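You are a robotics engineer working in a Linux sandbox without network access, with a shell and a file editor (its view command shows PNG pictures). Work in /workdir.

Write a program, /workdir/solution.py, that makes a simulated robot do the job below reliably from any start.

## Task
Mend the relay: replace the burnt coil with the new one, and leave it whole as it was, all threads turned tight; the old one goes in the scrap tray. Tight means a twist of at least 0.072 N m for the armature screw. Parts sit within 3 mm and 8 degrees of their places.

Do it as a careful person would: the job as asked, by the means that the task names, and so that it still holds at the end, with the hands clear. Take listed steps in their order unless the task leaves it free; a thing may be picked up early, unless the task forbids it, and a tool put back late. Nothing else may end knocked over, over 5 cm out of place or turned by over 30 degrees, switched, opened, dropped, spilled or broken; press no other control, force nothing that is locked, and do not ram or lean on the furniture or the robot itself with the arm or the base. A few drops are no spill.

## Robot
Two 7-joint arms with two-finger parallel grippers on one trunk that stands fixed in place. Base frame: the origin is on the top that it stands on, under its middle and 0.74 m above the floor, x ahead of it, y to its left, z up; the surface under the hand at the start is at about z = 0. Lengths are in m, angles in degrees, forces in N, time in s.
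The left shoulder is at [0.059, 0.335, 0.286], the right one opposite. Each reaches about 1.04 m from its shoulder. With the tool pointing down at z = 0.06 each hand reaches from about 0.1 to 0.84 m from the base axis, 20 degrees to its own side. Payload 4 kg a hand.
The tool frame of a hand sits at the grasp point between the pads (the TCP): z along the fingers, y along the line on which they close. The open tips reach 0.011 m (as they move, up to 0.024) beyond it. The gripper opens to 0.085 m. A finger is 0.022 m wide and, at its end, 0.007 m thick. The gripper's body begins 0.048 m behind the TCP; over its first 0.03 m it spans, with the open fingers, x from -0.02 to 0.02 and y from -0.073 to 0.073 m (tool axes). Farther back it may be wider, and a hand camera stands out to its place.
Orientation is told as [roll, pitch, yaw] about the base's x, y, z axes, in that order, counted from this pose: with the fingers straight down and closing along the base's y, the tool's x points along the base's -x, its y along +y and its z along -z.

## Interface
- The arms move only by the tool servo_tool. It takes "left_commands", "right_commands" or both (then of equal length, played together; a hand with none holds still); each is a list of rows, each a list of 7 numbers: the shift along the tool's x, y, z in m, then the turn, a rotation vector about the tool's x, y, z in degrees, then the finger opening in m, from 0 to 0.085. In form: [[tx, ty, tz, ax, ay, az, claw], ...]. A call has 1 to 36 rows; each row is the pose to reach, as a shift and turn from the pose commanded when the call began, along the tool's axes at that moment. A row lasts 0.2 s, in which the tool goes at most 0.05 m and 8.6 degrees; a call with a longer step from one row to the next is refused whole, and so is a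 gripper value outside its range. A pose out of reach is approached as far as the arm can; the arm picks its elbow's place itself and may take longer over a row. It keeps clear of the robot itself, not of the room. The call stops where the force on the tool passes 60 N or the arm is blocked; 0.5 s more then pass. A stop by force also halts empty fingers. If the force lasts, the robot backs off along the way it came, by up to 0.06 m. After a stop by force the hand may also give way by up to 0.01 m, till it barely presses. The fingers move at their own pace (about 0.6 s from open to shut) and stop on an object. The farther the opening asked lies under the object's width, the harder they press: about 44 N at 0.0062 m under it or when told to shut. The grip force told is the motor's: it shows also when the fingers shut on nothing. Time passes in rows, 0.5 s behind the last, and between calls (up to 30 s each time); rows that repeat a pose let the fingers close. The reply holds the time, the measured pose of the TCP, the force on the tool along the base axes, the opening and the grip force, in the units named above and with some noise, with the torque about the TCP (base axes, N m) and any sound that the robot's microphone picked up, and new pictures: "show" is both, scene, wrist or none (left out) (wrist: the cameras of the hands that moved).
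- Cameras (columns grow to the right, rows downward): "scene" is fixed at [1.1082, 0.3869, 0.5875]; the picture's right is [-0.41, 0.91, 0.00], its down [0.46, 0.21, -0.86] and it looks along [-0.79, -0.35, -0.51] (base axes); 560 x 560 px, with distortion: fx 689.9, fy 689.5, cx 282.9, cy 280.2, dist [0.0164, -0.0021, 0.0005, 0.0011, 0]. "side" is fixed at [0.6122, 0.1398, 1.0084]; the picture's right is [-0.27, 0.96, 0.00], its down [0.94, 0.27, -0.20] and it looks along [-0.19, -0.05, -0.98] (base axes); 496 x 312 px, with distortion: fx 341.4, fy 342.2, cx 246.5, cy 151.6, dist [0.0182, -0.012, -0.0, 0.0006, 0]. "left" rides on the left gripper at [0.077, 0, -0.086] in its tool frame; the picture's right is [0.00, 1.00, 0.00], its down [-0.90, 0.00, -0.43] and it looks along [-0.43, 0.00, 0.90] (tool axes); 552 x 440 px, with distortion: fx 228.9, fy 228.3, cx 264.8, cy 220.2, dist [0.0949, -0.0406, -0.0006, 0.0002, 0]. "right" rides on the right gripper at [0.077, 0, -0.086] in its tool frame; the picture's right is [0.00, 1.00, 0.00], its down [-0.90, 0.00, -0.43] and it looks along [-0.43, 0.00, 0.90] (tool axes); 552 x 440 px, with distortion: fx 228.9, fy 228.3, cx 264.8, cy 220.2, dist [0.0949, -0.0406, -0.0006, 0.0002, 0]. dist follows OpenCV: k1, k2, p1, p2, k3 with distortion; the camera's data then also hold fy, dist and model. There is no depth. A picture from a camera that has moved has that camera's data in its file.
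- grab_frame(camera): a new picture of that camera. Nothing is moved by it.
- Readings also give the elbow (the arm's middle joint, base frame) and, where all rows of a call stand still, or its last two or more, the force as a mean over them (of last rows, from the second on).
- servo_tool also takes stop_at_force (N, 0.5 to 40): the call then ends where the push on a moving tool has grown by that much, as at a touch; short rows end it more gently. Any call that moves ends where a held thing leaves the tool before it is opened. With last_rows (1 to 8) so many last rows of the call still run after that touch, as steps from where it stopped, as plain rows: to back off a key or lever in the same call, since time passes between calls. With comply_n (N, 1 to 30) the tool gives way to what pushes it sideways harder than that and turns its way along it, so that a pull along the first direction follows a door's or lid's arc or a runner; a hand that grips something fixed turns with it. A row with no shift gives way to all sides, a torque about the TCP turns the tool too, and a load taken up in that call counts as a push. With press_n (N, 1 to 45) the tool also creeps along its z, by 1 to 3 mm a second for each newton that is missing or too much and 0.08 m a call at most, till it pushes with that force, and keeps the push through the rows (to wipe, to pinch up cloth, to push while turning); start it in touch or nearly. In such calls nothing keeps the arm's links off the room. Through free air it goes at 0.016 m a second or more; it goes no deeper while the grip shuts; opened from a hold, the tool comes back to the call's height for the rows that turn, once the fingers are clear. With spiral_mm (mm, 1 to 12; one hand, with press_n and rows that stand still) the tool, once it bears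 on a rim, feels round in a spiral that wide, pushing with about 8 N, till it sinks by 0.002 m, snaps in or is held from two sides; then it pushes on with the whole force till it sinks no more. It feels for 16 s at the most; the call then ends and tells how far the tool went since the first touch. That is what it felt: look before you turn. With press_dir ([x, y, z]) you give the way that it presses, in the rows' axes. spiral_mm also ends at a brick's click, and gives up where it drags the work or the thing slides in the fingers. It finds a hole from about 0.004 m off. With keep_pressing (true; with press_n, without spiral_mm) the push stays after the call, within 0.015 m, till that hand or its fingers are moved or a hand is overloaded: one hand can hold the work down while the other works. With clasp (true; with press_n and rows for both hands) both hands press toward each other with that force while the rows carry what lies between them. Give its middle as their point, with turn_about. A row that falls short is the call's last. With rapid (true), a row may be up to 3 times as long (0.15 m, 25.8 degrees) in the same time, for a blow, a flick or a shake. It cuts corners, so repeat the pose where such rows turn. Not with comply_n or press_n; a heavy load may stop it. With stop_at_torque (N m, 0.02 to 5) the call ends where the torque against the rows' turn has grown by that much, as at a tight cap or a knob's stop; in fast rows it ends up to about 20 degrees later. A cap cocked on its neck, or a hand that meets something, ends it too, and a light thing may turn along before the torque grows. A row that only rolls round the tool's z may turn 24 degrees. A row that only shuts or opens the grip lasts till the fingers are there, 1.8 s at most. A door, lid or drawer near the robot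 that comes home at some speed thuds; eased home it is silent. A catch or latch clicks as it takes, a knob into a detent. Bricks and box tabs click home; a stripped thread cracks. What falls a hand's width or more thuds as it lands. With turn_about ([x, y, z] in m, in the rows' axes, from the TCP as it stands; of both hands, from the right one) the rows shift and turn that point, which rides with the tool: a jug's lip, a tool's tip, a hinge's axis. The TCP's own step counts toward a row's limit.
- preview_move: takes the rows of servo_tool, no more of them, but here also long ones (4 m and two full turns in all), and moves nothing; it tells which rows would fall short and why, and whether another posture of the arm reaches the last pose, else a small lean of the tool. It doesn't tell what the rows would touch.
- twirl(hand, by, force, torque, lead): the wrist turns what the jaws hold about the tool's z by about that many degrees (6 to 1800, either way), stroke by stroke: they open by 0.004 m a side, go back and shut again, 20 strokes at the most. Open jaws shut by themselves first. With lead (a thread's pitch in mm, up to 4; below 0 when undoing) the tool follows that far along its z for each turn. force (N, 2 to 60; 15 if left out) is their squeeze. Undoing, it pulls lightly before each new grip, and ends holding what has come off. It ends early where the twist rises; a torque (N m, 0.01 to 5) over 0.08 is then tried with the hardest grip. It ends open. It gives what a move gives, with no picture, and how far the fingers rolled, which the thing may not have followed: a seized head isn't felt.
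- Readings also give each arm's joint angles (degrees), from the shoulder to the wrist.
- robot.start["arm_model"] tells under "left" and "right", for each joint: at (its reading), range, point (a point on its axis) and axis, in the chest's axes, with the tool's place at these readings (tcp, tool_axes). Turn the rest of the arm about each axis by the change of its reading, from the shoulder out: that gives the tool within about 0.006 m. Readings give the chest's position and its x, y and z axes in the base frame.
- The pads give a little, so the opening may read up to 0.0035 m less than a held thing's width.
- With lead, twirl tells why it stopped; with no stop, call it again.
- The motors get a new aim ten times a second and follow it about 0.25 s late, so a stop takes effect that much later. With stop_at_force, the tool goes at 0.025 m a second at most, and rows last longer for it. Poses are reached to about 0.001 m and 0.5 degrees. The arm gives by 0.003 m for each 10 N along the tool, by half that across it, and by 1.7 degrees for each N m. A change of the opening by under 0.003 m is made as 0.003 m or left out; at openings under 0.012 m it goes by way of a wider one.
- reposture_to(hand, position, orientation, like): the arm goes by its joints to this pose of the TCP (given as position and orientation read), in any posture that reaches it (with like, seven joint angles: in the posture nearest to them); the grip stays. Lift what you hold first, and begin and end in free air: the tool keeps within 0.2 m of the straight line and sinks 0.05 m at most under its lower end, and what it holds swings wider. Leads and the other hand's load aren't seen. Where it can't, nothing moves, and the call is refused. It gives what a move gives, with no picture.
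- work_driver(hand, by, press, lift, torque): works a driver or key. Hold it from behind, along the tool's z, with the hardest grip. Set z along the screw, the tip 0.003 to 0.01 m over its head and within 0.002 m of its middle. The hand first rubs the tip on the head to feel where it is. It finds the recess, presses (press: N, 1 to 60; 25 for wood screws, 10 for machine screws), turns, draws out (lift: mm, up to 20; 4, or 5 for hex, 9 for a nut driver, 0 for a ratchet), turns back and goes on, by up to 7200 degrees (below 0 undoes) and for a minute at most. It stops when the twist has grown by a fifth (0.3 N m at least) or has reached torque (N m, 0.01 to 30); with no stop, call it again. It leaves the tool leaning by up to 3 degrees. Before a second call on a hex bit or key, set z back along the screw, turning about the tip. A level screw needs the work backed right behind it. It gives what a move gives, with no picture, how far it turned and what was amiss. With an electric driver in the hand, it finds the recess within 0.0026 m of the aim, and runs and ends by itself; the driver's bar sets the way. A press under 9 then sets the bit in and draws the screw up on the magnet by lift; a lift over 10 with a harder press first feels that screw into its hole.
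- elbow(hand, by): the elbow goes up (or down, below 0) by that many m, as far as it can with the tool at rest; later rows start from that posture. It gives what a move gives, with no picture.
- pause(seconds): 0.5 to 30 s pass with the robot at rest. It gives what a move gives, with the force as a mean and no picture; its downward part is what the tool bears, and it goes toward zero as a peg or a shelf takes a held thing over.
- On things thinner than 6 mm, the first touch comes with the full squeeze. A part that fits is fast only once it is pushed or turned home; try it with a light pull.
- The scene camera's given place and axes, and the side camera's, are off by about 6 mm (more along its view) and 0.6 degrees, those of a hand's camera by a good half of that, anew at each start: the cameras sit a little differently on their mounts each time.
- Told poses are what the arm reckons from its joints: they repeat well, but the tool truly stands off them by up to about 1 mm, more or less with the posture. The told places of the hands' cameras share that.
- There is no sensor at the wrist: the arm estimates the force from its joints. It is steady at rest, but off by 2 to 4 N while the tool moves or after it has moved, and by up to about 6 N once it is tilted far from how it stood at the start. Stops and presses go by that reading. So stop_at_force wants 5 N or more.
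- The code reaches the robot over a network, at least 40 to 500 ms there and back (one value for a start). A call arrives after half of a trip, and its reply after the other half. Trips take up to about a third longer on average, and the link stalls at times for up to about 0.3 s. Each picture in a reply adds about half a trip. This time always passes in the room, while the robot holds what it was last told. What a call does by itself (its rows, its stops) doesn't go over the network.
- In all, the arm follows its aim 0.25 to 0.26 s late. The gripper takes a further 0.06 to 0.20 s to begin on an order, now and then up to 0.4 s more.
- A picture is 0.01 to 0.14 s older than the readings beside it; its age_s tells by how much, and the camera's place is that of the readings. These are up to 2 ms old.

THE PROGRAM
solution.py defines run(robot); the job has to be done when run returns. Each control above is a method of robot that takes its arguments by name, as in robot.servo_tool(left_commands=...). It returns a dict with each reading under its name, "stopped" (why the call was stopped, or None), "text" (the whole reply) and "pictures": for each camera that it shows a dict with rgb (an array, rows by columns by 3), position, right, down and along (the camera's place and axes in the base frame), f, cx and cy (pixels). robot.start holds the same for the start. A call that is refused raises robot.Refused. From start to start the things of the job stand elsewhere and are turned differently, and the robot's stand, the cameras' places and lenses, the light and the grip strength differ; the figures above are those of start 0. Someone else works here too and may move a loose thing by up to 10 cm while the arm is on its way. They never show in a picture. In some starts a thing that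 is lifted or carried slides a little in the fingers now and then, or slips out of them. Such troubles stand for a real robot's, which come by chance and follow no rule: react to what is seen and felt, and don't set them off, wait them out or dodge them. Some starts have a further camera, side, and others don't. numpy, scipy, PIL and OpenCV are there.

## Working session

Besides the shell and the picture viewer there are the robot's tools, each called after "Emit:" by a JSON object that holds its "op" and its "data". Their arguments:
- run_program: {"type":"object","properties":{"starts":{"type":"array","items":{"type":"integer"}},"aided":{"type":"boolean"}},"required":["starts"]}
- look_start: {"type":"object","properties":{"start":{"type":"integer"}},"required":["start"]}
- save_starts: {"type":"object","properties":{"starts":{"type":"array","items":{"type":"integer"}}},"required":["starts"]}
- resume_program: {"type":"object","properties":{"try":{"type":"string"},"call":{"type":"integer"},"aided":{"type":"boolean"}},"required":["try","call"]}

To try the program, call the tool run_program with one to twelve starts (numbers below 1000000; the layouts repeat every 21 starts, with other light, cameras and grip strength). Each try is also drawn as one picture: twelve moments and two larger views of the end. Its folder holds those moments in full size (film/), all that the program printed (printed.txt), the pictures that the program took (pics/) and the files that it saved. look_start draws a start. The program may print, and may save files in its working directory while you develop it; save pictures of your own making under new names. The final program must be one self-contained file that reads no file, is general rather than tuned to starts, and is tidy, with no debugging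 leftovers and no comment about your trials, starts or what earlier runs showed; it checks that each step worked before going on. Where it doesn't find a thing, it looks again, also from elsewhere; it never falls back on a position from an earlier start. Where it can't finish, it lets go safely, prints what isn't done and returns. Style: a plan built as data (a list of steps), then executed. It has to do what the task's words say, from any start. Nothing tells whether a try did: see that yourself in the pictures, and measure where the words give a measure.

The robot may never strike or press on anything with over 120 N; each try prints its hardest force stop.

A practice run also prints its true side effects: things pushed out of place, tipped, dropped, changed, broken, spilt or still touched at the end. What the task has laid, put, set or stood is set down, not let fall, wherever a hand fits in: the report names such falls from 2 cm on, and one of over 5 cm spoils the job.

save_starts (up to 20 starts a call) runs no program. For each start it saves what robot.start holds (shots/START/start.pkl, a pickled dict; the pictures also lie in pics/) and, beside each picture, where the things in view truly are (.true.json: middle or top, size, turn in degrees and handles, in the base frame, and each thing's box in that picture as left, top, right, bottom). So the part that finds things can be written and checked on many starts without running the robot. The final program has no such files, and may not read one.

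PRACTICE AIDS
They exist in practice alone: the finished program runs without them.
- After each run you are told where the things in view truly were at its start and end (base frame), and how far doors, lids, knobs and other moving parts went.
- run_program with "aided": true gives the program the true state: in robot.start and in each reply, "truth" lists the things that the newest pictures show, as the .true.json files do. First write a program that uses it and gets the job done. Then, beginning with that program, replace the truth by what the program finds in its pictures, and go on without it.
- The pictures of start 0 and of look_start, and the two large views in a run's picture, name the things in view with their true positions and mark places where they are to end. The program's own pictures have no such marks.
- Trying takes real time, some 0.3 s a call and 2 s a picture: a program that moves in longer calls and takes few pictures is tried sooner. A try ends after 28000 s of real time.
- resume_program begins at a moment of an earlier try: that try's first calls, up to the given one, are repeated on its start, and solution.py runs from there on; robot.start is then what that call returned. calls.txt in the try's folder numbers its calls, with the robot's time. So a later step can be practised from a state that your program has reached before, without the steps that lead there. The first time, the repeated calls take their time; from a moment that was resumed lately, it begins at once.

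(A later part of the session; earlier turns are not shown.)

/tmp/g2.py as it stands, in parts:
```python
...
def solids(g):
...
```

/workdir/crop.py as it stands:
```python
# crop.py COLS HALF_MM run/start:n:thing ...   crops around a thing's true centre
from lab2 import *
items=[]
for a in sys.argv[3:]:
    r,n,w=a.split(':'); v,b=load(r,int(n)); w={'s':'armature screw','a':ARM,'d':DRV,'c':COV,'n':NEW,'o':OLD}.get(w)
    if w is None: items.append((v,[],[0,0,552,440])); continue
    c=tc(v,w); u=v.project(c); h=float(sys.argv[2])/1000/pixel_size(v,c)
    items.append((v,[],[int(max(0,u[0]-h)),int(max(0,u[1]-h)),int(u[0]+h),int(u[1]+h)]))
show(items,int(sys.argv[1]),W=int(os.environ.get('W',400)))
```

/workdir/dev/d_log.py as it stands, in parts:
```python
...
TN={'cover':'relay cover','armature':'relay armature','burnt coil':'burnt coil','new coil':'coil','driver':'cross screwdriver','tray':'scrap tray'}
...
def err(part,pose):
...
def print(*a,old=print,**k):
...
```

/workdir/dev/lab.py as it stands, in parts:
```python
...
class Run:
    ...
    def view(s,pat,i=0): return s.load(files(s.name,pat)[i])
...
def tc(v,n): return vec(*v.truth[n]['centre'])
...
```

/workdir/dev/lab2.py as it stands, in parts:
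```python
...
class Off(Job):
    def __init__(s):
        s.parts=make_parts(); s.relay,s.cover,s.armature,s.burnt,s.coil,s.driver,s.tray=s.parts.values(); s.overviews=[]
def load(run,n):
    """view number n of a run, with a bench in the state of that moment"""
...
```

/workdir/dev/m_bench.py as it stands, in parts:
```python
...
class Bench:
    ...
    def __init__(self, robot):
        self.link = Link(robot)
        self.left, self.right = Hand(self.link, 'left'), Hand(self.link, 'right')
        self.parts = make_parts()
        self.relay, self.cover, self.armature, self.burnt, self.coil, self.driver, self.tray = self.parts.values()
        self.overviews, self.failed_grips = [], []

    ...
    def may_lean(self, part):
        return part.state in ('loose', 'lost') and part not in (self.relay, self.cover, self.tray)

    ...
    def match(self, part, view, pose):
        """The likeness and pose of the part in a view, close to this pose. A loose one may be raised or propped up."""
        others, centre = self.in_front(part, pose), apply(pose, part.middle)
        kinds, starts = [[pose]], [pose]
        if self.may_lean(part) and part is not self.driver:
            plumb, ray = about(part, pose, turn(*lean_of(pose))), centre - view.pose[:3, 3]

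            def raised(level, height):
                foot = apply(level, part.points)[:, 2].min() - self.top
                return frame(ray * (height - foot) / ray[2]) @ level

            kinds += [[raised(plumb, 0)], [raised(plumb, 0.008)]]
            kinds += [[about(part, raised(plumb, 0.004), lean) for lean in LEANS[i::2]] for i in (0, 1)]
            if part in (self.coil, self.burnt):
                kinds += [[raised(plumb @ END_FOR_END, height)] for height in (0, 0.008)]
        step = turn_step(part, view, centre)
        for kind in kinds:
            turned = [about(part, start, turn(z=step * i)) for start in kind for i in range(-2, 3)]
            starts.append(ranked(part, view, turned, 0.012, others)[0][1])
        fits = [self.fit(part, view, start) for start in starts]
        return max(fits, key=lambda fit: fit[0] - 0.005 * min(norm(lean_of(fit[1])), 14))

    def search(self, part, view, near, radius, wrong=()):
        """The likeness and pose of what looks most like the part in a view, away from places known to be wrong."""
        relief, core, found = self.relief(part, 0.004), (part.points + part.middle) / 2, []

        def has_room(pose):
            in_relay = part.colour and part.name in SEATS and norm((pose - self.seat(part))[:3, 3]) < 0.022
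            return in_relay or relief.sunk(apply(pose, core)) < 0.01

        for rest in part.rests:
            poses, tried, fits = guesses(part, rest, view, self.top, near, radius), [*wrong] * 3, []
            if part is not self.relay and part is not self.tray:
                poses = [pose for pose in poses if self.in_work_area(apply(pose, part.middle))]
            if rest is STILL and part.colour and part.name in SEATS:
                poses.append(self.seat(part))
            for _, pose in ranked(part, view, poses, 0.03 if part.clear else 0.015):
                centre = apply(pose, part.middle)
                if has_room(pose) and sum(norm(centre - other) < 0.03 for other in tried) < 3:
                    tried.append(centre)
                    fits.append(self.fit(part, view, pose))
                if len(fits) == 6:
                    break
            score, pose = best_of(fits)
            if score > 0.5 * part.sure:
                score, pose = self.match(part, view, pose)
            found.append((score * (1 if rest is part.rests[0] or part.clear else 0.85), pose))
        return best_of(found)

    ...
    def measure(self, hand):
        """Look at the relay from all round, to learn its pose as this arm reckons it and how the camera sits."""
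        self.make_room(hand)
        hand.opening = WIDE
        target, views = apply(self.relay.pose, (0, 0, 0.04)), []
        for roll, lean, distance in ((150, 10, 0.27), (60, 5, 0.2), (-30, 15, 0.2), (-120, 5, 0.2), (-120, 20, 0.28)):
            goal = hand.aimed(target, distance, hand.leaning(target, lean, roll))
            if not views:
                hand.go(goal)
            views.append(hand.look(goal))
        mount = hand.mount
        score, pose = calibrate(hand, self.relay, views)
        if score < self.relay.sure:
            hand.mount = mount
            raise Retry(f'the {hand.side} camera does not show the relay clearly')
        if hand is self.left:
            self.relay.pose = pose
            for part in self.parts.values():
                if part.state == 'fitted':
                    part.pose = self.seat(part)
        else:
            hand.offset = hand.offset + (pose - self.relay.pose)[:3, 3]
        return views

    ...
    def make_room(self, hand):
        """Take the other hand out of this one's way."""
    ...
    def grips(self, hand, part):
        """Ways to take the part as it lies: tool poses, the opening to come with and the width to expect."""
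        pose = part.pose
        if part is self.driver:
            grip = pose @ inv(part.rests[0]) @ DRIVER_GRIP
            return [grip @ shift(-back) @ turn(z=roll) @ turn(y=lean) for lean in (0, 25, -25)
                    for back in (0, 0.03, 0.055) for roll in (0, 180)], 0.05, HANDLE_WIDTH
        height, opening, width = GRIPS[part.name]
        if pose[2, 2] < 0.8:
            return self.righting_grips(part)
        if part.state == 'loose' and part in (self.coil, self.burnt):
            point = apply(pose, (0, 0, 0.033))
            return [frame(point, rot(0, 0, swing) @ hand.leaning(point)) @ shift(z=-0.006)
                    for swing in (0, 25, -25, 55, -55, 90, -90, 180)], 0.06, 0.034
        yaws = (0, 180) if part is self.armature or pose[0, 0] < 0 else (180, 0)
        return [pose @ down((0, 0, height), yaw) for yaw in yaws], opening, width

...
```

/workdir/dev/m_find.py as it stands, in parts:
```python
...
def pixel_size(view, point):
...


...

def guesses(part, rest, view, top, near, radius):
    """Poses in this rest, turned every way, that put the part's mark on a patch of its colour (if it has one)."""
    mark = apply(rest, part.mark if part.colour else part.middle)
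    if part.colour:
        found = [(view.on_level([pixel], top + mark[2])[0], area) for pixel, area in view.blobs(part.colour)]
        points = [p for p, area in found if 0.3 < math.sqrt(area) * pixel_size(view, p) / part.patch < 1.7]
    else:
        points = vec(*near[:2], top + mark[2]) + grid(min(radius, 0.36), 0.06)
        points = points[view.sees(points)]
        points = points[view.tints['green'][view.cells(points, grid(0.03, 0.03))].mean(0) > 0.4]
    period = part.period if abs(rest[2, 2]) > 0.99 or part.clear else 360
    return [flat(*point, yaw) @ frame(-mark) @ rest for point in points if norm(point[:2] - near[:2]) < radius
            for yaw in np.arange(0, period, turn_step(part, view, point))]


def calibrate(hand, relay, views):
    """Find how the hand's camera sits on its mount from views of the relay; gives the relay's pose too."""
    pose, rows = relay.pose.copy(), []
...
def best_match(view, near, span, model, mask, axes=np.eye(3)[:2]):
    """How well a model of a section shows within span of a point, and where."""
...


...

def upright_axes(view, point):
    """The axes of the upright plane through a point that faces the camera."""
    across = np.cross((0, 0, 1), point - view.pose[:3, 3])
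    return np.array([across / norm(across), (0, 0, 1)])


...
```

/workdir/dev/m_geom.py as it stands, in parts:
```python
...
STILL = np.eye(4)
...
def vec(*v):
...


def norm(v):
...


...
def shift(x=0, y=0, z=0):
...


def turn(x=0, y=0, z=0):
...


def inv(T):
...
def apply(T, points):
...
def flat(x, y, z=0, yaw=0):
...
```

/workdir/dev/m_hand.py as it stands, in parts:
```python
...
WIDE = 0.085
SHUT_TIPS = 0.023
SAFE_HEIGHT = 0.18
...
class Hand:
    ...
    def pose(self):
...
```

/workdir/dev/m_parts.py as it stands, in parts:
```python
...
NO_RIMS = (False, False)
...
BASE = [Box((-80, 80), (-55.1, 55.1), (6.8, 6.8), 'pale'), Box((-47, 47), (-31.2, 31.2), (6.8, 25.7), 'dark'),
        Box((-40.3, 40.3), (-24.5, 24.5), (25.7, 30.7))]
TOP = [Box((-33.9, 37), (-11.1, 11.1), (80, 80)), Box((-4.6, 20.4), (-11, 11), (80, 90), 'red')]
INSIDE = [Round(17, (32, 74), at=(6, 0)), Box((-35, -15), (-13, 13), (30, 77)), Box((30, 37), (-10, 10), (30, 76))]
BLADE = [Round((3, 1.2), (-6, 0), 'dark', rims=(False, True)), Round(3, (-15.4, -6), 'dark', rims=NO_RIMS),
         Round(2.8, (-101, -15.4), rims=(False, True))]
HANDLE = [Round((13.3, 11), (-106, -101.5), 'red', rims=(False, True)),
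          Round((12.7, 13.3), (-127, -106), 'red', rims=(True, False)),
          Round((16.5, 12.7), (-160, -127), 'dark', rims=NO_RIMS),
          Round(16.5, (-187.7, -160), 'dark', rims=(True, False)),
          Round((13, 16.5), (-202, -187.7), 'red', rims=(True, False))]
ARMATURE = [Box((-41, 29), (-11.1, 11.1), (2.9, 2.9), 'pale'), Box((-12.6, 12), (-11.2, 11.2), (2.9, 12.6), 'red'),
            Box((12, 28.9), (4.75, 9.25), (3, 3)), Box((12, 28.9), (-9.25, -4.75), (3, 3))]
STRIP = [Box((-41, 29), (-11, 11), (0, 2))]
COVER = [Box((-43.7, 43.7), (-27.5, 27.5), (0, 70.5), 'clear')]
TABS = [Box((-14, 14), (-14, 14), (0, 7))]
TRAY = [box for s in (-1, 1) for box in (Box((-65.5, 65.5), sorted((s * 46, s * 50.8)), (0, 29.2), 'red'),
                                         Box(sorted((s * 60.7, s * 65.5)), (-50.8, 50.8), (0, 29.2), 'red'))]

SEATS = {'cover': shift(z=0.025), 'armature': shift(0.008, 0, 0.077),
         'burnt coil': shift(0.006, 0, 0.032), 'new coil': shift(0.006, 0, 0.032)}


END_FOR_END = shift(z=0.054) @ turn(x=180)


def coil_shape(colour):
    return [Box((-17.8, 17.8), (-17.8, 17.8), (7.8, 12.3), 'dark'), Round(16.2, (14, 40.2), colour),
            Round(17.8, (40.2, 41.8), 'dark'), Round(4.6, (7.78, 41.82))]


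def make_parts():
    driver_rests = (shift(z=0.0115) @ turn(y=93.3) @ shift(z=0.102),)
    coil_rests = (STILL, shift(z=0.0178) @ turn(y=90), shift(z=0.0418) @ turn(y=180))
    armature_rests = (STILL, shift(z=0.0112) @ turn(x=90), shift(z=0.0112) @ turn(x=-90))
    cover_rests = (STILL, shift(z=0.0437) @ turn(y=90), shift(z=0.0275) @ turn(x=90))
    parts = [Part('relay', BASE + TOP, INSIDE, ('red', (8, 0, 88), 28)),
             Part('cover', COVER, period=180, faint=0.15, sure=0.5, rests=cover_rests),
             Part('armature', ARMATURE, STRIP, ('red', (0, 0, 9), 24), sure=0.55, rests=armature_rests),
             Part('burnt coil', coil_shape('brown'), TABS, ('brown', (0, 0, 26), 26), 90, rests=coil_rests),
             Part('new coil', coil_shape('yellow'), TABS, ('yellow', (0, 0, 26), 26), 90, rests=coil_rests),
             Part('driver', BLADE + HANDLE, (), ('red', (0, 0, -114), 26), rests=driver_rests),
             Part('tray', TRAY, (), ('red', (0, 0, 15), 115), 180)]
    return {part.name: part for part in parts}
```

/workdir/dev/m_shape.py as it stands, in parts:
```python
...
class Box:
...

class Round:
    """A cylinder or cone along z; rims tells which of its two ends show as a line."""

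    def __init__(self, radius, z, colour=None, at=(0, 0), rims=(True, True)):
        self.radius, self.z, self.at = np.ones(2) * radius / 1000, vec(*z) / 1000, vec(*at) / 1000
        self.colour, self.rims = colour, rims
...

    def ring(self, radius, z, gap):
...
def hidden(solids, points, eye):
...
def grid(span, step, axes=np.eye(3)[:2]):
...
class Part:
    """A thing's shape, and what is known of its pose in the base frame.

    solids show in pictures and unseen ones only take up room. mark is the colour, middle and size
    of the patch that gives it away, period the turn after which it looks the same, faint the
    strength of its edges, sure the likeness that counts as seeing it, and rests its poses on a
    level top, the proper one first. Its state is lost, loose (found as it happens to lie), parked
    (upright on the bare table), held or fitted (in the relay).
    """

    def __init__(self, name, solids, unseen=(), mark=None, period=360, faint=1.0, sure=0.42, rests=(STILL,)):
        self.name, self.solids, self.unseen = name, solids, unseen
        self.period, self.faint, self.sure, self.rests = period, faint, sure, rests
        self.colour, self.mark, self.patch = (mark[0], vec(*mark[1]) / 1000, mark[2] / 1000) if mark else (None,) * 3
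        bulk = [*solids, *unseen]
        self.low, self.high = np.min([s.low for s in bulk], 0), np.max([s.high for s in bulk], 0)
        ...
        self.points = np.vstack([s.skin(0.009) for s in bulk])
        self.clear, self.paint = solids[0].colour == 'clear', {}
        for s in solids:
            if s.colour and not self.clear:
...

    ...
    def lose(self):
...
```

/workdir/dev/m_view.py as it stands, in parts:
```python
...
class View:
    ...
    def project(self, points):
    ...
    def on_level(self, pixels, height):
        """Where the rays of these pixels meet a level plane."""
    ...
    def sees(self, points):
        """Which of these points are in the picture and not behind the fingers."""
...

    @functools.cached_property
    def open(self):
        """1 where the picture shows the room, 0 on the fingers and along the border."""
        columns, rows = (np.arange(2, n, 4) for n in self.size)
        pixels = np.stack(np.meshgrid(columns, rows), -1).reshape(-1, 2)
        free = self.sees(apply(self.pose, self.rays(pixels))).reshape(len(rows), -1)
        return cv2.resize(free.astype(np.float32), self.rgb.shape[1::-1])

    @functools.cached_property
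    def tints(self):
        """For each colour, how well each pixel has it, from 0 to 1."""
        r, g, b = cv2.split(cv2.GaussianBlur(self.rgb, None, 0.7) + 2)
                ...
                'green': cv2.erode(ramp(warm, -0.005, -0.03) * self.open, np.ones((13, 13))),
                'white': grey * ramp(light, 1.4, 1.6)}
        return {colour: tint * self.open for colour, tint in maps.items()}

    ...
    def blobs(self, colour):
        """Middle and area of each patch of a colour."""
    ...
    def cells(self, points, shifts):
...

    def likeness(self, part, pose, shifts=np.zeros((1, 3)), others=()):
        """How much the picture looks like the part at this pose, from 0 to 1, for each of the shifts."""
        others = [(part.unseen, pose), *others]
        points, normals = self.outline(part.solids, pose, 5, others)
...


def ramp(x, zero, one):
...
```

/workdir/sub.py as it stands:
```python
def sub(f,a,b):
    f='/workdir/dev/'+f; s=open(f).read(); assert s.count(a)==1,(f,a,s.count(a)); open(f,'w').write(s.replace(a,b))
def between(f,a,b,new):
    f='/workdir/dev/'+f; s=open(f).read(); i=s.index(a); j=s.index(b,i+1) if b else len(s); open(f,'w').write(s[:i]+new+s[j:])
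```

```bash
cd /workdir && W=130 ./lg 038/5 74 101 | grep -E "match|search" | cut -c1-120; W=130 ./lg 038/7 194 207 | grep -E "match|search" | cut -c1-120; W=130 ./lg 038/6 20 32 | cut -c1-150 | head; ls runs/038_start5 | grep S_ | sed -n 17,24p
```

```text
[76 t236] match cover parked 016_release 0.62 d [0.83 1.56 0.] err [-0.17 -0.27 -0.66] yaw 0.0 tilt 0/0
[79 t248] match cover parked 017_pick 0.64 d [0.22 0.75 0.] err [0.05 0.48 -0.66] yaw 0.1 tilt 0/0
[87 t275] match cover parked 018_pick 0.63 d [0.18 -0.2 0.] err [0.23 0.27 -0.66] yaw 0.5 tilt 0/0
[88 t280] match cover parked 019_pick 0.59 d [-0.01 0.52 0.] err [0.22 0.79 -0.66] yaw -0.2 tilt 0/0
[91 t292] match cover parked 020_pick 0.65 d [-0.1 -1.2 0.] err [0.12 -0.41 -0.66] yaw -0.0 tilt 0/0
[98 t305] match cover parked 021_pick 0.65 d [-0.2 0.42 0.] err [-0.08 0. -0.66] yaw 0.1 tilt 0/0
[101 t310] match cover parked 022_pick 0.64 d [-0.06 -0.2 0.] err [-0.14 -0.19 -0.66] yaw -0.0 tilt 0/0
[196 t618] match cover parked 038_release 0.62 d [-0.1 -0.3 0.] err [-0.1 -0.58 -0.31] yaw 0.0 tilt 0/0
[199 t632] match cover parked 039_pick 0.67 d [0.44 0.9 0.] err [0.35 0.32 -0.31] yaw 0.8 tilt 0/0
[205 t645] match cover parked 040_pick 0.67 d [-0.01 0.22 0.] err [0.34 0.54 -0.31] yaw 0.5 tilt 0/0
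[206 t650] match cover parked 041_pick 0.62 d [0.04 -0. 0.] err [0.37 0.54 -0.31] yaw -0.0 tilt 0/0
[21 t96] close left True 0.0551 [-0.1, 0.5, 2.8] [0.1, -0.1, -179.8] q [28. 46. 1. 81. -1. 53. -27.]
[22 t98] INHAND relay cover left [0.82 0.68 15.3] belief [0.2 0. 15.49] yaw -180.0 tilt 0 z 0.071
[22 t98] TEXT ['heard: pop']
[24 t104] REFUSED reposture_to it found no way there; nothing moved
[26 t110] DROP 2
[27 t111] AT relay cover [0.443, 0.496, -0.191] yaw -90.0 tilt 20
[28 t115] TEXT ['heard: thud']
[28 t115] == set_aside
[30 t123] match cover lost 009_find 0.43 d [0.38 -2. 0.] err [299.7 -407.92 225.9] yaw -0.6 tilt 0/20
[30 t123] match cover lost 009_find 0.40 d [0.98 -7.6 0.] err [297.86 -408.2 234.35] yaw 0.2 tilt 90/20
S_017_pick.pkl
S_018_pick.pkl
S_019_pick.pkl
S_020_pick.pkl
S_021_pick.pkl
S_022_pick.pkl
S_023_pick.pkl
S_024_pick.pkl
```

```bash
cd /workdir && cat > /tmp/e3.py <<'EOF'
from sub import *
sub('m_bench.py', "        yaws = (0, 180) if part is self.armature or pose[0, 0] < 0 else (180, 0)\n", "        yaws = (0, 180) if part is self.armature else (180, 0)\n")
sub('m_bench.py', '''        self.make_room(hand)
        goals, opening, width = self.grips(hand, part)
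''', '''        self.make_room(hand)
        if part.period <= 180 and part.pose[0, 0] < 0 and part.pose[2, 2] > 0.8:
            part.pose = part.pose @ turn(z=180)
        goals, opening, width = self.grips(hand, part)
''')
sub('m_hand.py', "SHUT_TIPS = 0.023", "SHUT_TIPS = 0.024")
EOF
./py /tmp/e3.py; ./mk; W=150 ./lg 032/45 | grep -E "armature|SCREW|TROUBLE" | sed -n 8,30p | cut -c1-150;  W=380 ./py crop.py 4 60 032/45:48:a 032/45:49:a 032/45:50:a 032/45:51:a 031/61:151:s 031/61:162:s 031/61:172:s 031/61:139:s
```

```text
1923 solution.py
smoke ok
[266 t704] SCREW [0.368, 0.145, 0.008] tilt 146
[266 t704] TROUBLE Slipped the armature slipped from the left hand ['set_aside:1356', 'set_down:1276', 'bring:1221', 'hover:1212', 'carry:1208', 'move
[267 t706] AT relay armature [0.491, 0.165, 0.007] yaw -39.0 tilt 180
[270 t718] search armature 048_find 0.15 [565.22 54.43 83.57] err [74.22 -110.57 76.57] yaw 39.4 tilt 0/180
[272 t724] match armature lost 049_find 0.33 d [-0.08 0.65 0.] err [11.74 12.98 4.34] yaw -16.4 tilt 90/180
[272 t724] search armature 049_find 0.28 [502.74 177.98 11.34] err [11.74 12.98 4.34] yaw -16.4 tilt 90/180
[274 t734] match armature lost 050_find 0.40 d [2.28 -5.72 4.] err [-8.39 -23.82 8.47] yaw 22.6 tilt 96/180
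[274 t734] search armature 050_find 0.34 [482.61 141.18 15.47] err [-8.39 -23.82 8.47] yaw 22.6 tilt 96/180
[276 t742] match armature lost 051_find 0.58 d [-0.04 -0.01 0.] err [41.04 -378.77 -0.43] yaw 60.4 tilt 0/180
[276 t742] match armature lost 051_find 0.56 d [-2.05 7.21 8.] err [31.53 -347.52 12.47] yaw 58.4 tilt 90/180
[276 t742] match armature lost 051_find 0.57 d [-0.29 0.49 0.] err [39.42 -374.7 4.47] yaw 56.5 tilt 90/180
[276 t742] search armature 051_find 0.58 [532.04 -213.77 6.57] err [41.04 -378.77 -0.43] yaw 60.4 tilt 0/180
[279 t751] match armature lost 052_find 0.00 d [0. 0. 0.] err [41.04 -378.77 -0.43] yaw 60.4 tilt 0/180
[283 t760] match armature lost 053_find 0.07 d [-6.52 23.66 8.] err [34.52 -355.11 7.57] yaw 58.2 tilt 0/180
[286 t772] match armature lost 054_find 0.44 d [0.02 -0.33 0.] err [73.6 -371.14 -0.43] yaw -33.1 tilt 0/180
[286 t772] match armature lost 054_find 0.42 d [-0.41 0.1 0.] err [80.68 -380.92 4.47] yaw 39.3 tilt 90/180
[286 t772] match armature lost 054_find 0.57 d [-4.5 5.22 0.] err [66.22 -375.52 4.47] yaw 53.6 tilt 90/180
[286 t772] search armature 054_find 0.48 [557.22 -210.52 11.47] err [66.22 -375.52 4.47] yaw 53.6 tilt 90/180
[289 t784] match armature lost 055_find 0.00 d [0. 0. 0.] err [66.22 -375.52 4.47] yaw 53.6 tilt 90/180
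[293 t793] match armature lost 056_find 0.05 d [3.21 9.74 0.] err [69.43 -365.78 4.47] yaw 72.7 tilt 90/180
[296 t805] search armature 057_find 0.15 [827.93 -121.51 11.47] err [336.93 -286.51 4.47] yaw 18.5 tilt 90/180
[298 t811] search armature 058_find 0.00 [536.7 54.3 83.57] err [45.7 -110.7 76.57] yaw 39.1 tilt 0/180
[300 t815] search armature 059_find 0.11 [540.03 76.89 83.57] err [49.03 -88.11 76.57] yaw 37.7 tilt 0/180
```

View /workdir/m.png

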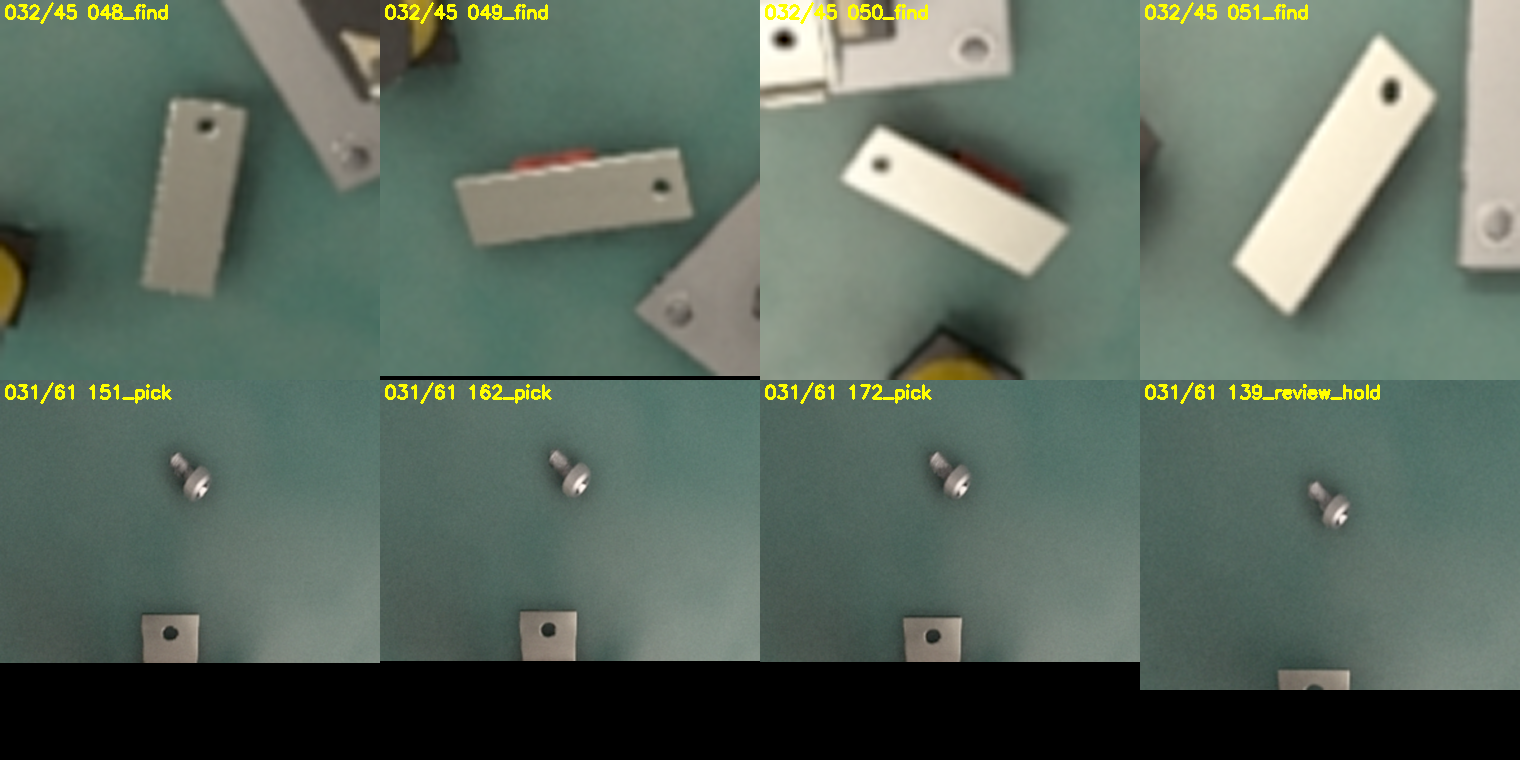

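```bash
cd /workdir && cp -r dev /tmp/dev_bak_038 && cat > /tmp/e4.py <<'EOF'
from sub import *
sub('m_shape.py', "class Round:\n", '''class Underside(Box):
    """A flat face that shows from well below only, and then is all that shows of its part."""

    def faces(self, eye):
        return eye[2] < -0.6 * norm(eye)

    def edges(self, eye, gap):
        return super().edges(eye, gap) if self.faces(eye) else (np.zeros((0, 3)),) * 2

    def hides(self, points, eye):
        over = (points[:, :2] > self.low[:2] - 0.001) & (points[:, :2] < self.high[:2] + 0.001)
        return over.all(1) & (points[:, 2] > self.high[2] + 0.001) & self.faces(eye)


class Round:
''')
between('m_shape.py', "    solids show in pictures", "        self.colour, self.mark, self.patch", '''    solids show in pictures and unseen ones only take up room. mark is the colour, middle and size
    of the patch that gives it away, period the turn after which it looks the same, faint the
    strength of its edges, sure the likeness that counts as seeing it, rests its poses on a level
    top, the proper one first, and twin the turn end for end after which it looks nearly the same.
    Its state is lost, loose (found as it happens to lie), parked (put on the bare table), held or
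    fitted (in the relay).
    """

    def __init__(self, name, solids, unseen=(), mark=None, period=360, faint=1.0, sure=0.42, rests=(STILL,), twin=None):
        self.name, self.solids, self.unseen = name, solids, unseen
        self.period, self.faint, self.sure, self.rests, self.twin = period, faint, sure, rests, twin
''')
sub('m_view.py', "                'white': grey", "                'steel': grey * ramp(warm, -0.035, -0.01),\n                'white': grey")
sub('m_parts.py', "            Box((12, 28.9), (4.75, 9.25), (3, 3)), Box((12, 28.9), (-9.25, -4.75), (3, 3))]\n",
 "            Box((12, 28.9), (4.75, 9.25), (3, 3)), Box((12, 28.9), (-9.25, -4.75), (3, 3)),\n            Underside((-41, 29), (-11.1, 11.1), (0, 0), 'steel')]\nSCREW = [Round(2, (0, 9), 'steel', rims=(True, False)), Round(3.75, (9, 12.6), 'steel')]\n")
between('m_parts.py', "\n\nSEATS = ", "def coil_shape", '''
SEATS = {'cover': shift(z=0.025), 'armature': shift(0.008, 0, 0.077),
         'burnt coil': shift(0.006, 0, 0.032), 'new coil': shift(0.006, 0, 0.032)}


''')
between('m_parts.py', "def make_parts", None, '''def make_parts():
    def coil(name, colour):
        return Part(name, coil_shape(colour), TABS, (colour, (0, 0, 26), 26), 90, twin=shift(z=0.054) @ turn(x=180),
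                    rests=(STILL, shift(z=0.0178) @ turn(y=90), shift(z=0.0418) @ turn(y=180)))

    parts = [Part('relay', BASE + TOP, INSIDE, ('red', (8, 0, 88), 28)),
             Part('cover', COVER, period=180, faint=0.15, sure=0.5,
                  rests=(STILL, shift(z=0.0437) @ turn(y=90), shift(z=0.0275) @ turn(x=90))),
             Part('armature', ARMATURE, STRIP, ('red', (0, 0, 9), 24), sure=0.55, twin=flat(-0.012, 0, 0, 180),
                  rests=(STILL, shift(z=0.0112) @ turn(x=90), shift(z=0.0112) @ turn(x=-90),
                         shift(z=0.0126) @ turn(x=180))),
             Part('screw', SCREW, (), ('steel', (0, 0, 8), 9), sure=0.3,
                  rests=(shift(z=0.0015) @ turn(y=76), shift(z=0.0126) @ turn(y=180))),
             coil('burnt coil', 'brown'),
             coil('new coil', 'yellow'),
             Part('driver', BLADE + HANDLE, (), ('red', (0, 0, -114), 26),
                  rests=(shift(z=0.0115) @ turn(y=93.3) @ shift(z=0.102),)),
             Part('tray', TRAY, (), ('red', (0, 0, 15), 115), 180)]
    return {part.name: part for part in parts}
''')
sub('m_bench.py', "        self.relay, self.cover, self.armature, self.burnt, self.coil, self.driver, self.tray = self.parts.values()\n",
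"        (self.relay, self.cover, self.armature, self.screw,\n         self.burnt, self.coil, self.driver, self.tray) = self.parts.values()\n")
sub('m_bench.py', "part not in (self.relay, self.cover, self.tray)", "part in (self.armature, self.burnt, self.coil, self.driver)")
sub('m_bench.py', "        if self.may_lean(part) and part is not self.driver:\n", "        if self.may_lean(part) and part.twin is not None:\n")
sub('m_bench.py', '''            if part in (self.coil, self.burnt):
                kinds += [[raised(plumb @ END_FOR_END, height)] for height in (0, 0.008)]
''', '''            kinds += [[raised(plumb @ part.twin, height)] for height in (0, 0.008)]
''')
between('m_find.py', "def guesses(", "    period = part.period", '''def guesses(part, rest, view, top, near, radius):
    """Poses in this rest, turned every way, that put the part's mark on a patch of its colour.

    The clear cover is tried all over the bare table, and the armature's blank underside on all that is grey.
    """
    blank = isinstance(part.solids[-1], Underside) and rest[2, 2] < -0.9
    mark = apply(rest, part.middle if part.clear or blank else part.mark)
    if part.clear or blank:
        tint, step, around = ('steel', 0.018, 0) if blank else ('green', 0.06, 0.03)
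        points = vec(*near[:2], top + mark[2] * (1 + blank)) + grid(min(radius, 0.36), step)
        points = points[view.sees(points)]
        points = points[view.tints[tint][view.cells(points, grid(around, 0.03))].mean(0) > 0.4]
        points[:, 2] = top + mark[2]
    else:
        found = [(view.on_level([pixel], top + mark[2])[0], area) for pixel, area in view.blobs(part.colour)]
        points = [p for p, area in found if 0.3 < math.sqrt(area) * pixel_size(view, p) / part.patch < 1.7]
''')
sub('m_find.py', "    period = part.period if abs(rest[2, 2]) > 0.99 or part.clear else 360\n", "    period = 180 if part.clear or blank else part.period if abs(rest[2, 2]) > 0.99 else 360\n")
sub('lab2.py', "s.armature,s.burnt", "s.armature,s.screw,s.burnt")
sub('lab2.py', "TN={", "TN={'screw':'armature screw',")
sub('d_log.py', "TN={", "TN={'screw':'armature screw',")
EOF
./py /tmp/e4.py && ./mk && cat > /tmp/t6.py <<'EOF'
from lab2 import *
from multiprocessing import Pool
def f(a):
    r,n,w=a; v,b=load(r,n); p=b.parts[w]; t=v.truth[TN[w]]; p.lose(); t0=time.time()
    sc,Q=b.search(p,v,vec(.48,.16,0),.25)
    if Q is None: return f'{r} {n} {w} none'
    ax=Q[:3,2]
    return f"{r} {n} {w} seen {int(v.sees(np.array([t['centre']]))[0])} dist {norm(v.pose[:3,3]-t['centre']):.2f} found {sc:.2f} {err(p,Q,v)} ax {math.degrees(math.atan2(ax[1],ax[0])):.0f} {ax[2]:.1f} {time.time()-t0:.0f}s"
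A=[('032/45',n,'armature') for n in (48,49,50,51,57)]+[('032/45',n,'screw') for n in (48,49,50,51,57)]+[('031/61',n,'screw') for n in (151,162,172,145,139,150,149,140,141)]
cv2.setNumThreads(1)
for l in Pool(2).imap(f,A): print(l)
EOF
./py /tmp/t6.py
```

```text
1949 solution.py
smoke ok
032/45 48 armature seen 1 dist 0.35 found 0.64 err [ 1.5 -0.6 -0.4] yaw 0.2 tilt 180/180 ax 51 -1.0 7s
032/45 49 armature seen 1 dist 0.32 found 0.70 err [ 1.3 -0.  -0.4] yaw 0.5 tilt 180/180 ax 51 -1.0 10s
032/45 50 armature seen 1 dist 0.36 found 0.70 err [ 0.3 -0.9 -0.4] yaw 0.0 tilt 180/180 ax 51 -1.0 9s
032/45 51 armature seen 1 dist 0.41 found 0.67 err [ 1.8  0.3 -0.4] yaw 0.0 tilt 180/180 ax 51 -1.0 4s
032/45 57 armature seen 0 dist 0.33 found 0.55 err [199.6   9.8   7.6] yaw 63.2 tilt 180/180 ax -66 -1.0 6s
032/45 48 screw seen 1 dist 0.41 found 0.34 err [-1.4  0.6 -3.7] yaw -49.0 tilt 0/180 ax 164 0.2 1s
032/45 49 screw seen 1 dist 0.39 found 0.43 err [ -79.3 -147.2   -3.7] yaw -32.5 tilt 0/180 ax -179 0.2 1s
032/45 50 screw seen 1 dist 0.37 found 0.36 err [-0.5 -1.1 -0.4] yaw 12.0 tilt 104/180 ax 45 -1.0 1s
032/45 51 screw none
032/45 57 screw none
031/61 151 screw seen 1 dist 0.11 found 0.53 err [1.7 2.1 2.2] yaw 2.9 tilt 104/74 ax 156 -1.0 1s
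031/61 162 screw seen 1 dist 0.11 found 0.55 err [1.4 2.2 2.2] yaw 41.0 tilt 104/74 ax 14 -1.0 2s
031/61 172 screw seen 1 dist 0.11 found 0.57 err [1.5 2.3 2.2] yaw 41.3 tilt 104/74 ax 14 -1.0 1s
031/61 145 screw seen 1 dist 0.12 found 0.52 err [ 0.8 -2.2 -1.1] yaw 72.2 tilt 0/74 ax 45 0.2 1s
031/61 139 screw seen 1 dist 0.14 found 0.54 err [-0.6 -2.1 -1.1] yaw 75.8 tilt 0/74 ax 49 0.2 1s
031/61 150 screw seen 1 dist 0.16 found 0.49 err [1.4 2.7 2.2] yaw -78.0 tilt 104/74 ax -105 -1.0 1s
031/61 149 screw seen 1 dist 0.25 found 0.53 err [1.2 1.8 2.2] yaw -63.0 tilt 104/74 ax 90 -1.0 0s
031/61 140 screw seen 1 dist 0.20 found 0.47 err [1.9 1.5 2.2] yaw -33.0 tilt 104/74 ax 120 -1.0 1s
031/61 141 screw seen 1 dist 0.25 found 0.48 err [-1.2 -1.9 -1.1] yaw 73.1 tilt 0/74 ax 46 0.2 0s
```

```bash
cd /workdir && cat > /tmp/t7.py <<'EOF'
from lab2 import *
ims=[]
for r,n in [('031/61',151),('031/61',145),('031/61',150),('031/61',149),('032/45',48),('032/45',50)]:
    v,b=load(r,n); u=v.project(tc(v,'armature screw')).round().astype(int); h=20
    sl=(slice(max(0,u[1]-h),u[1]+h),slice(max(0,u[0]-h),u[0]+h))
    R,G,B=cv2.split(v.rgb+2); warm=((R-G)/(R+G))[sl]; 
    a=np.clip(v.rgb[sl][...,::-1]*1.3,0,255); w=np.clip((warm+.2)*850,0,255); s=v.tints['steel'][sl]*255
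    col=[cv2.resize(x if x.ndim==3 else np.dstack([x]*3),(200,200),interpolation=cv2.INTER_NEAREST) for x in(a,w,s)]
    ims.append(np.vstack(col)); print(r,n,np.median(warm).round(3),warm.max().round(3))
cv2.imwrite('m.png',np.hstack(ims).astype(np.uint8))
EOF
./py /tmp/t7.py
```

```text
031/61 151 -0.094 0.064
031/61 145 -0.076 0.098
031/61 150 -0.124 0.048
031/61 149 -0.138 0.032
032/45 48 -0.23 0.018
032/45 50 -0.222 0.027
```

View /workdir/m.png

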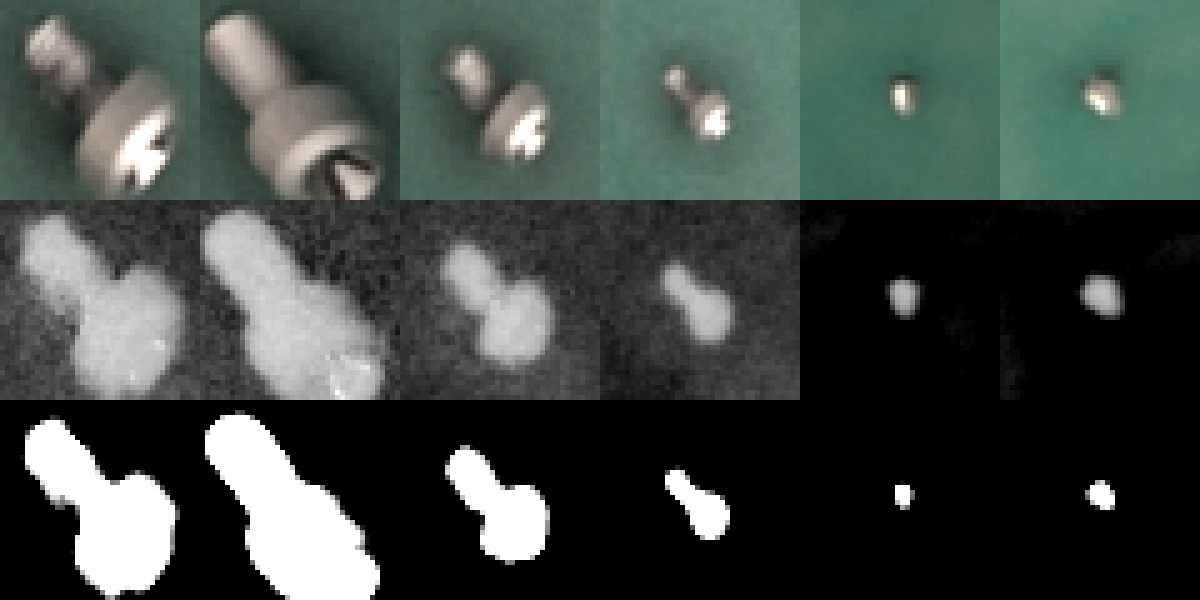

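```bash
cd /workdir && cat > /tmp/e5.py <<'EOF'
from sub import *
sub('m_parts.py', "(0, 0), 'steel')]\nSCREW = [Round(2, (0, 9), 'steel', rims=(True, False)), Round(3.75, (9, 12.6), 'steel')]\n",
 "(0, 0), 'steel'), Underside((-34, -32), (-1, 1), (0, 0), 'dark')]\nSCREW = [Round(2, (0, 9), rims=(True, False)), Round(3.9, (9, 11.8)), Round((3.9, 2.6), (11.8, 13), rims=NO_RIMS)]\n")
sub('m_parts.py', "('steel', (0, 0, 8), 9), sure=0.3,", "('steel', (0, 0, 8), 8), sure=0.65,")
sub('m_parts.py', "shift(z=0.0126) @ turn(y=180))),\n             coil", "shift(z=0.013) @ turn(y=180))),\n             coil")
sub('m_find.py', "    period = 180 if part.clear or blank else part.period if abs(rest[2, 2]) > 0.99 else 360\n", "    period = part.period if abs(rest[2, 2]) > 0.99 or part.clear else 360\n")
sub('m_shape.py', "        self.clear, self.paint = solids[0].colour == 'clear', {}\n", "        self.clear, self.tiny, self.paint = solids[0].colour == 'clear', norm(self.high - self.low) < 0.02, {}\n")
sub('m_view.py', '''    @functools.cached_property
    def tints(self):
        """For each colour, how well each pixel has it, from 0 to 1."""
        r, g, b = cv2.split(cv2.GaussianBlur(self.rgb, None, 0.7) + 2)
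        warm, golden, light = (r - g) / (r + g), (g - b) / (g + b), r + g + b
        light /= np.median(light[self.open > 0.5])
''', '''    @functools.cached_property
    def tones(self):
        """For each pixel: red against green, green against blue, and brightness against the picture's usual."""
        r, g, b = cv2.split(cv2.GaussianBlur(self.rgb, None, 0.7) + 2)
        return (r - g) / (r + g), (g - b) / (g + b), (r + g + b) / np.median((r + g + b)[self.open > 0.5])

    @functools.cached_property
    def tints(self):
        """For each colour, how well each pixel has it, from 0 to 1."""
        warm, golden, light = self.tones
''')
sub('m_view.py', '''    def likeness(self, part, pose, shifts=np.zeros((1, 3)), others=()):
        """How much the picture looks like the part at this pose, from 0 to 1, for each of the shifts."""
''', '''    def silhouette(self, part, pose, shifts):
        """How well the part's silhouette stands out from the green table, for each of the shifts."""
        eye, size = self.pose[:3, 3], norm(part.high - part.low)
        way = apply(pose, part.middle) - eye
        across = np.linalg.svd([way])[2][1:]
        points = eye + way + grid(0.6 * size, 0.04 * size, across)
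        covered = hidden(part.solids, apply(inv(pose), points + 0.2 * (points - eye)), apply(inv(pose), eye))
        model, seen = covered - covered.mean(), self.tones[0][self.cells(points, shifts)]
        seen = seen - seen.mean(1, keepdims=True)
        return seen @ model / (norm(model) * np.sqrt((seen * seen + 1e-4).sum(1)))

    def likeness(self, part, pose, shifts=np.zeros((1, 3)), others=()):
        """How much the picture looks like the part at this pose, from 0 to 1, for each of the shifts."""
        if part.tiny:
            return self.silhouette(part, pose, shifts)
''')
sub('m_bench.py', "1 if rest is part.rests[0] or part.clear else 0.85", "1 if rest is part.rests[0] or part.clear or part.tiny else 0.85")
sub('m_find.py', "def upright_axes(", '''def hole_from_above(view, near):
    """How well an empty hole shows in a bright plate on the level of a point near it, and where."""
    radius = np.linalg.norm(grid(0.0055, 0.0001), axis=1).reshape(111, 111)
    return best_match(view, near, 0.002, ramp(radius, 0.0017, 0.003), radius < 0.0055)


def upright_axes(''')
EOF
./py /tmp/e5.py && ./mk && ./py /tmp/t6.py && cat > /tmp/t8.py <<'EOF'
from lab2 import *
for r in ['031/61','031/60','031/42','031/43','031/48','031/51','035/12','035/54','035/61','032/12']:
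    out=[]
    for f in sorted(glob.glob(f"/workdir/runs/{r.replace('/','_start')}/S_*_pick.pkl")):
        n=int(f.split('/S_')[1][:3]); d=raw(f); st,P=d['state']['armature']
        if st!='parked' or d['side']!='left': continue
        v,b=load(r,n); h=apply(P,(-.033,0,.003))
        if norm(v.tool[:2,3]-P[:2,3])>.012: continue
        s,p=hole_from_above(v,h); has=norm((tc(v,'armature screw')-h)[:2])<.008
        out.append(f"{n}{'S' if has else '-'}{norm(v.pose[:3,3]-h):.2f}:{s:.2f}")
    print(r,' '.join(out[:12]))
EOF
./py /tmp/t8.py
```

```text
1972 solution.py
smoke ok
032/45 48 armature seen 1 dist 0.35 found 0.64 err [ 1.5 -0.5 -0.4] yaw 0.2 tilt 180/180 ax 51 -1.0 13s
032/45 49 armature seen 1 dist 0.32 found 0.70 err [ 1.3 -0.  -0.4] yaw 0.5 tilt 180/180 ax 51 -1.0 17s
032/45 50 armature seen 1 dist 0.36 found 0.55 err [ 0.3 -0.9 -0.4] yaw 0.1 tilt 180/180 ax 51 -1.0 12s
032/45 51 armature seen 1 dist 0.41 found 0.67 err [ 1.8  0.3 -0.4] yaw 0.0 tilt 180/180 ax 51 -1.0 6s
032/45 57 armature seen 0 dist 0.33 found 0.60 err [ 2.1 -1.1  3.6] yaw -0.4 tilt 166/180 ax 1 -1.0 14s
032/45 48 screw seen 1 dist 0.41 found 0.78 err [-0.5 -1.1 -0.2] yaw -3.0 tilt 104/180 ax 30 -1.0 1s
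032/45 49 screw seen 1 dist 0.39 found 0.78 err [ 0.1 -2.1 -0.2] yaw -33.0 tilt 104/180 ax 0 -1.0 1s
032/45 50 screw seen 1 dist 0.37 found 0.80 err [-0.5 -0.9 -0.2] yaw -33.0 tilt 104/180 ax -0 -1.0 2s
032/45 51 screw seen 1 dist 0.41 found 0.37 err [ -28.4 -160.3   -0.2] yaw -63.0 tilt 104/180 ax -30 -1.0 0s
032/45 57 screw none
031/61 151 screw seen 1 dist 0.11 found 0.86 err [ 0.4 -0.4 -1. ] yaw 68.0 tilt 0/74 ax 41 0.2 19s
031/61 162 screw seen 1 dist 0.11 found 0.84 err [-0.2 -1.5 -1. ] yaw 67.7 tilt 0/74 ax 41 0.2 17s
031/61 172 screw seen 1 dist 0.11 found 0.86 err [-0.2 -1.3 -1. ] yaw 73.6 tilt 0/74 ax 47 0.2 16s
031/61 145 screw seen 1 dist 0.12 found 0.86 err [ 0.5 -1.6 -1. ] yaw 65.5 tilt 0/74 ax 38 0.2 8s
031/61 139 screw seen 1 dist 0.14 found 0.85 err [ 0.  -1.5 -1. ] yaw 74.8 tilt 0/74 ax 48 0.2 7s
031/61 150 screw seen 1 dist 0.16 found 0.84 err [-0.1 -1.4 -1. ] yaw 73.0 tilt 0/74 ax 46 0.2 3s
031/61 149 screw seen 1 dist 0.25 found 0.84 err [-1.  -1.6 -1. ] yaw 71.0 tilt 0/74 ax 44 0.2 1s
031/61 140 screw seen 1 dist 0.20 found 0.83 err [-0.9 -1.3 -1. ] yaw 72.4 tilt 0/74 ax 45 0.2 2s
031/61 141 screw seen 1 dist 0.25 found 0.83 err [-1.  -1.8 -1. ] yaw 72.4 tilt 0/74 ax 45 0.2 1s
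031/61 130S0.25:0.57 131S0.17:0.49 132S0.12:0.37 141-0.25:0.93 142-0.17:0.45 149-0.25:0.94 150-0.17:0.90 151-0.12:0.89 160-0.25:0.93 161-0.17:0.90 162-0.12:0.90 170-0.25:0.94
031/60 60S0.27:0.80 61S0.19:0.77 62S0.15:0.55 69S0.25:0.60 70S0.16:0.50 71S0.11:0.46 78S0.25:0.43 79S0.16:0.47 80S0.11:0.61
031/42 
031/43 59S0.26:0.38 60S0.17:0.52 61S0.12:0.53
031/48 59S0.25:0.55 60S0.16:0.53 61S0.12:0.54
031/51 53S0.25:0.67 54S0.16:0.38 55S0.12:0.28
035/12 74S0.26:0.46 75S0.17:0.25 76S0.12:0.36
035/54 93S0.25:0.63 94S0.16:0.48 95S0.11:0.40
035/61 100S0.25:0.52 101S0.17:0.56 102S0.12:0.30
032/12 54S0.26:0.40 55S0.17:0.35 56S0.12:0.49 65S0.26:0.71 66S0.17:0.69 67S0.12:0.54 77S0.26:0.73 78S0.17:0.66 79S0.12:0.59 89S0.26:0.76 90S0.17:0.65 91S0.12:0.61
```

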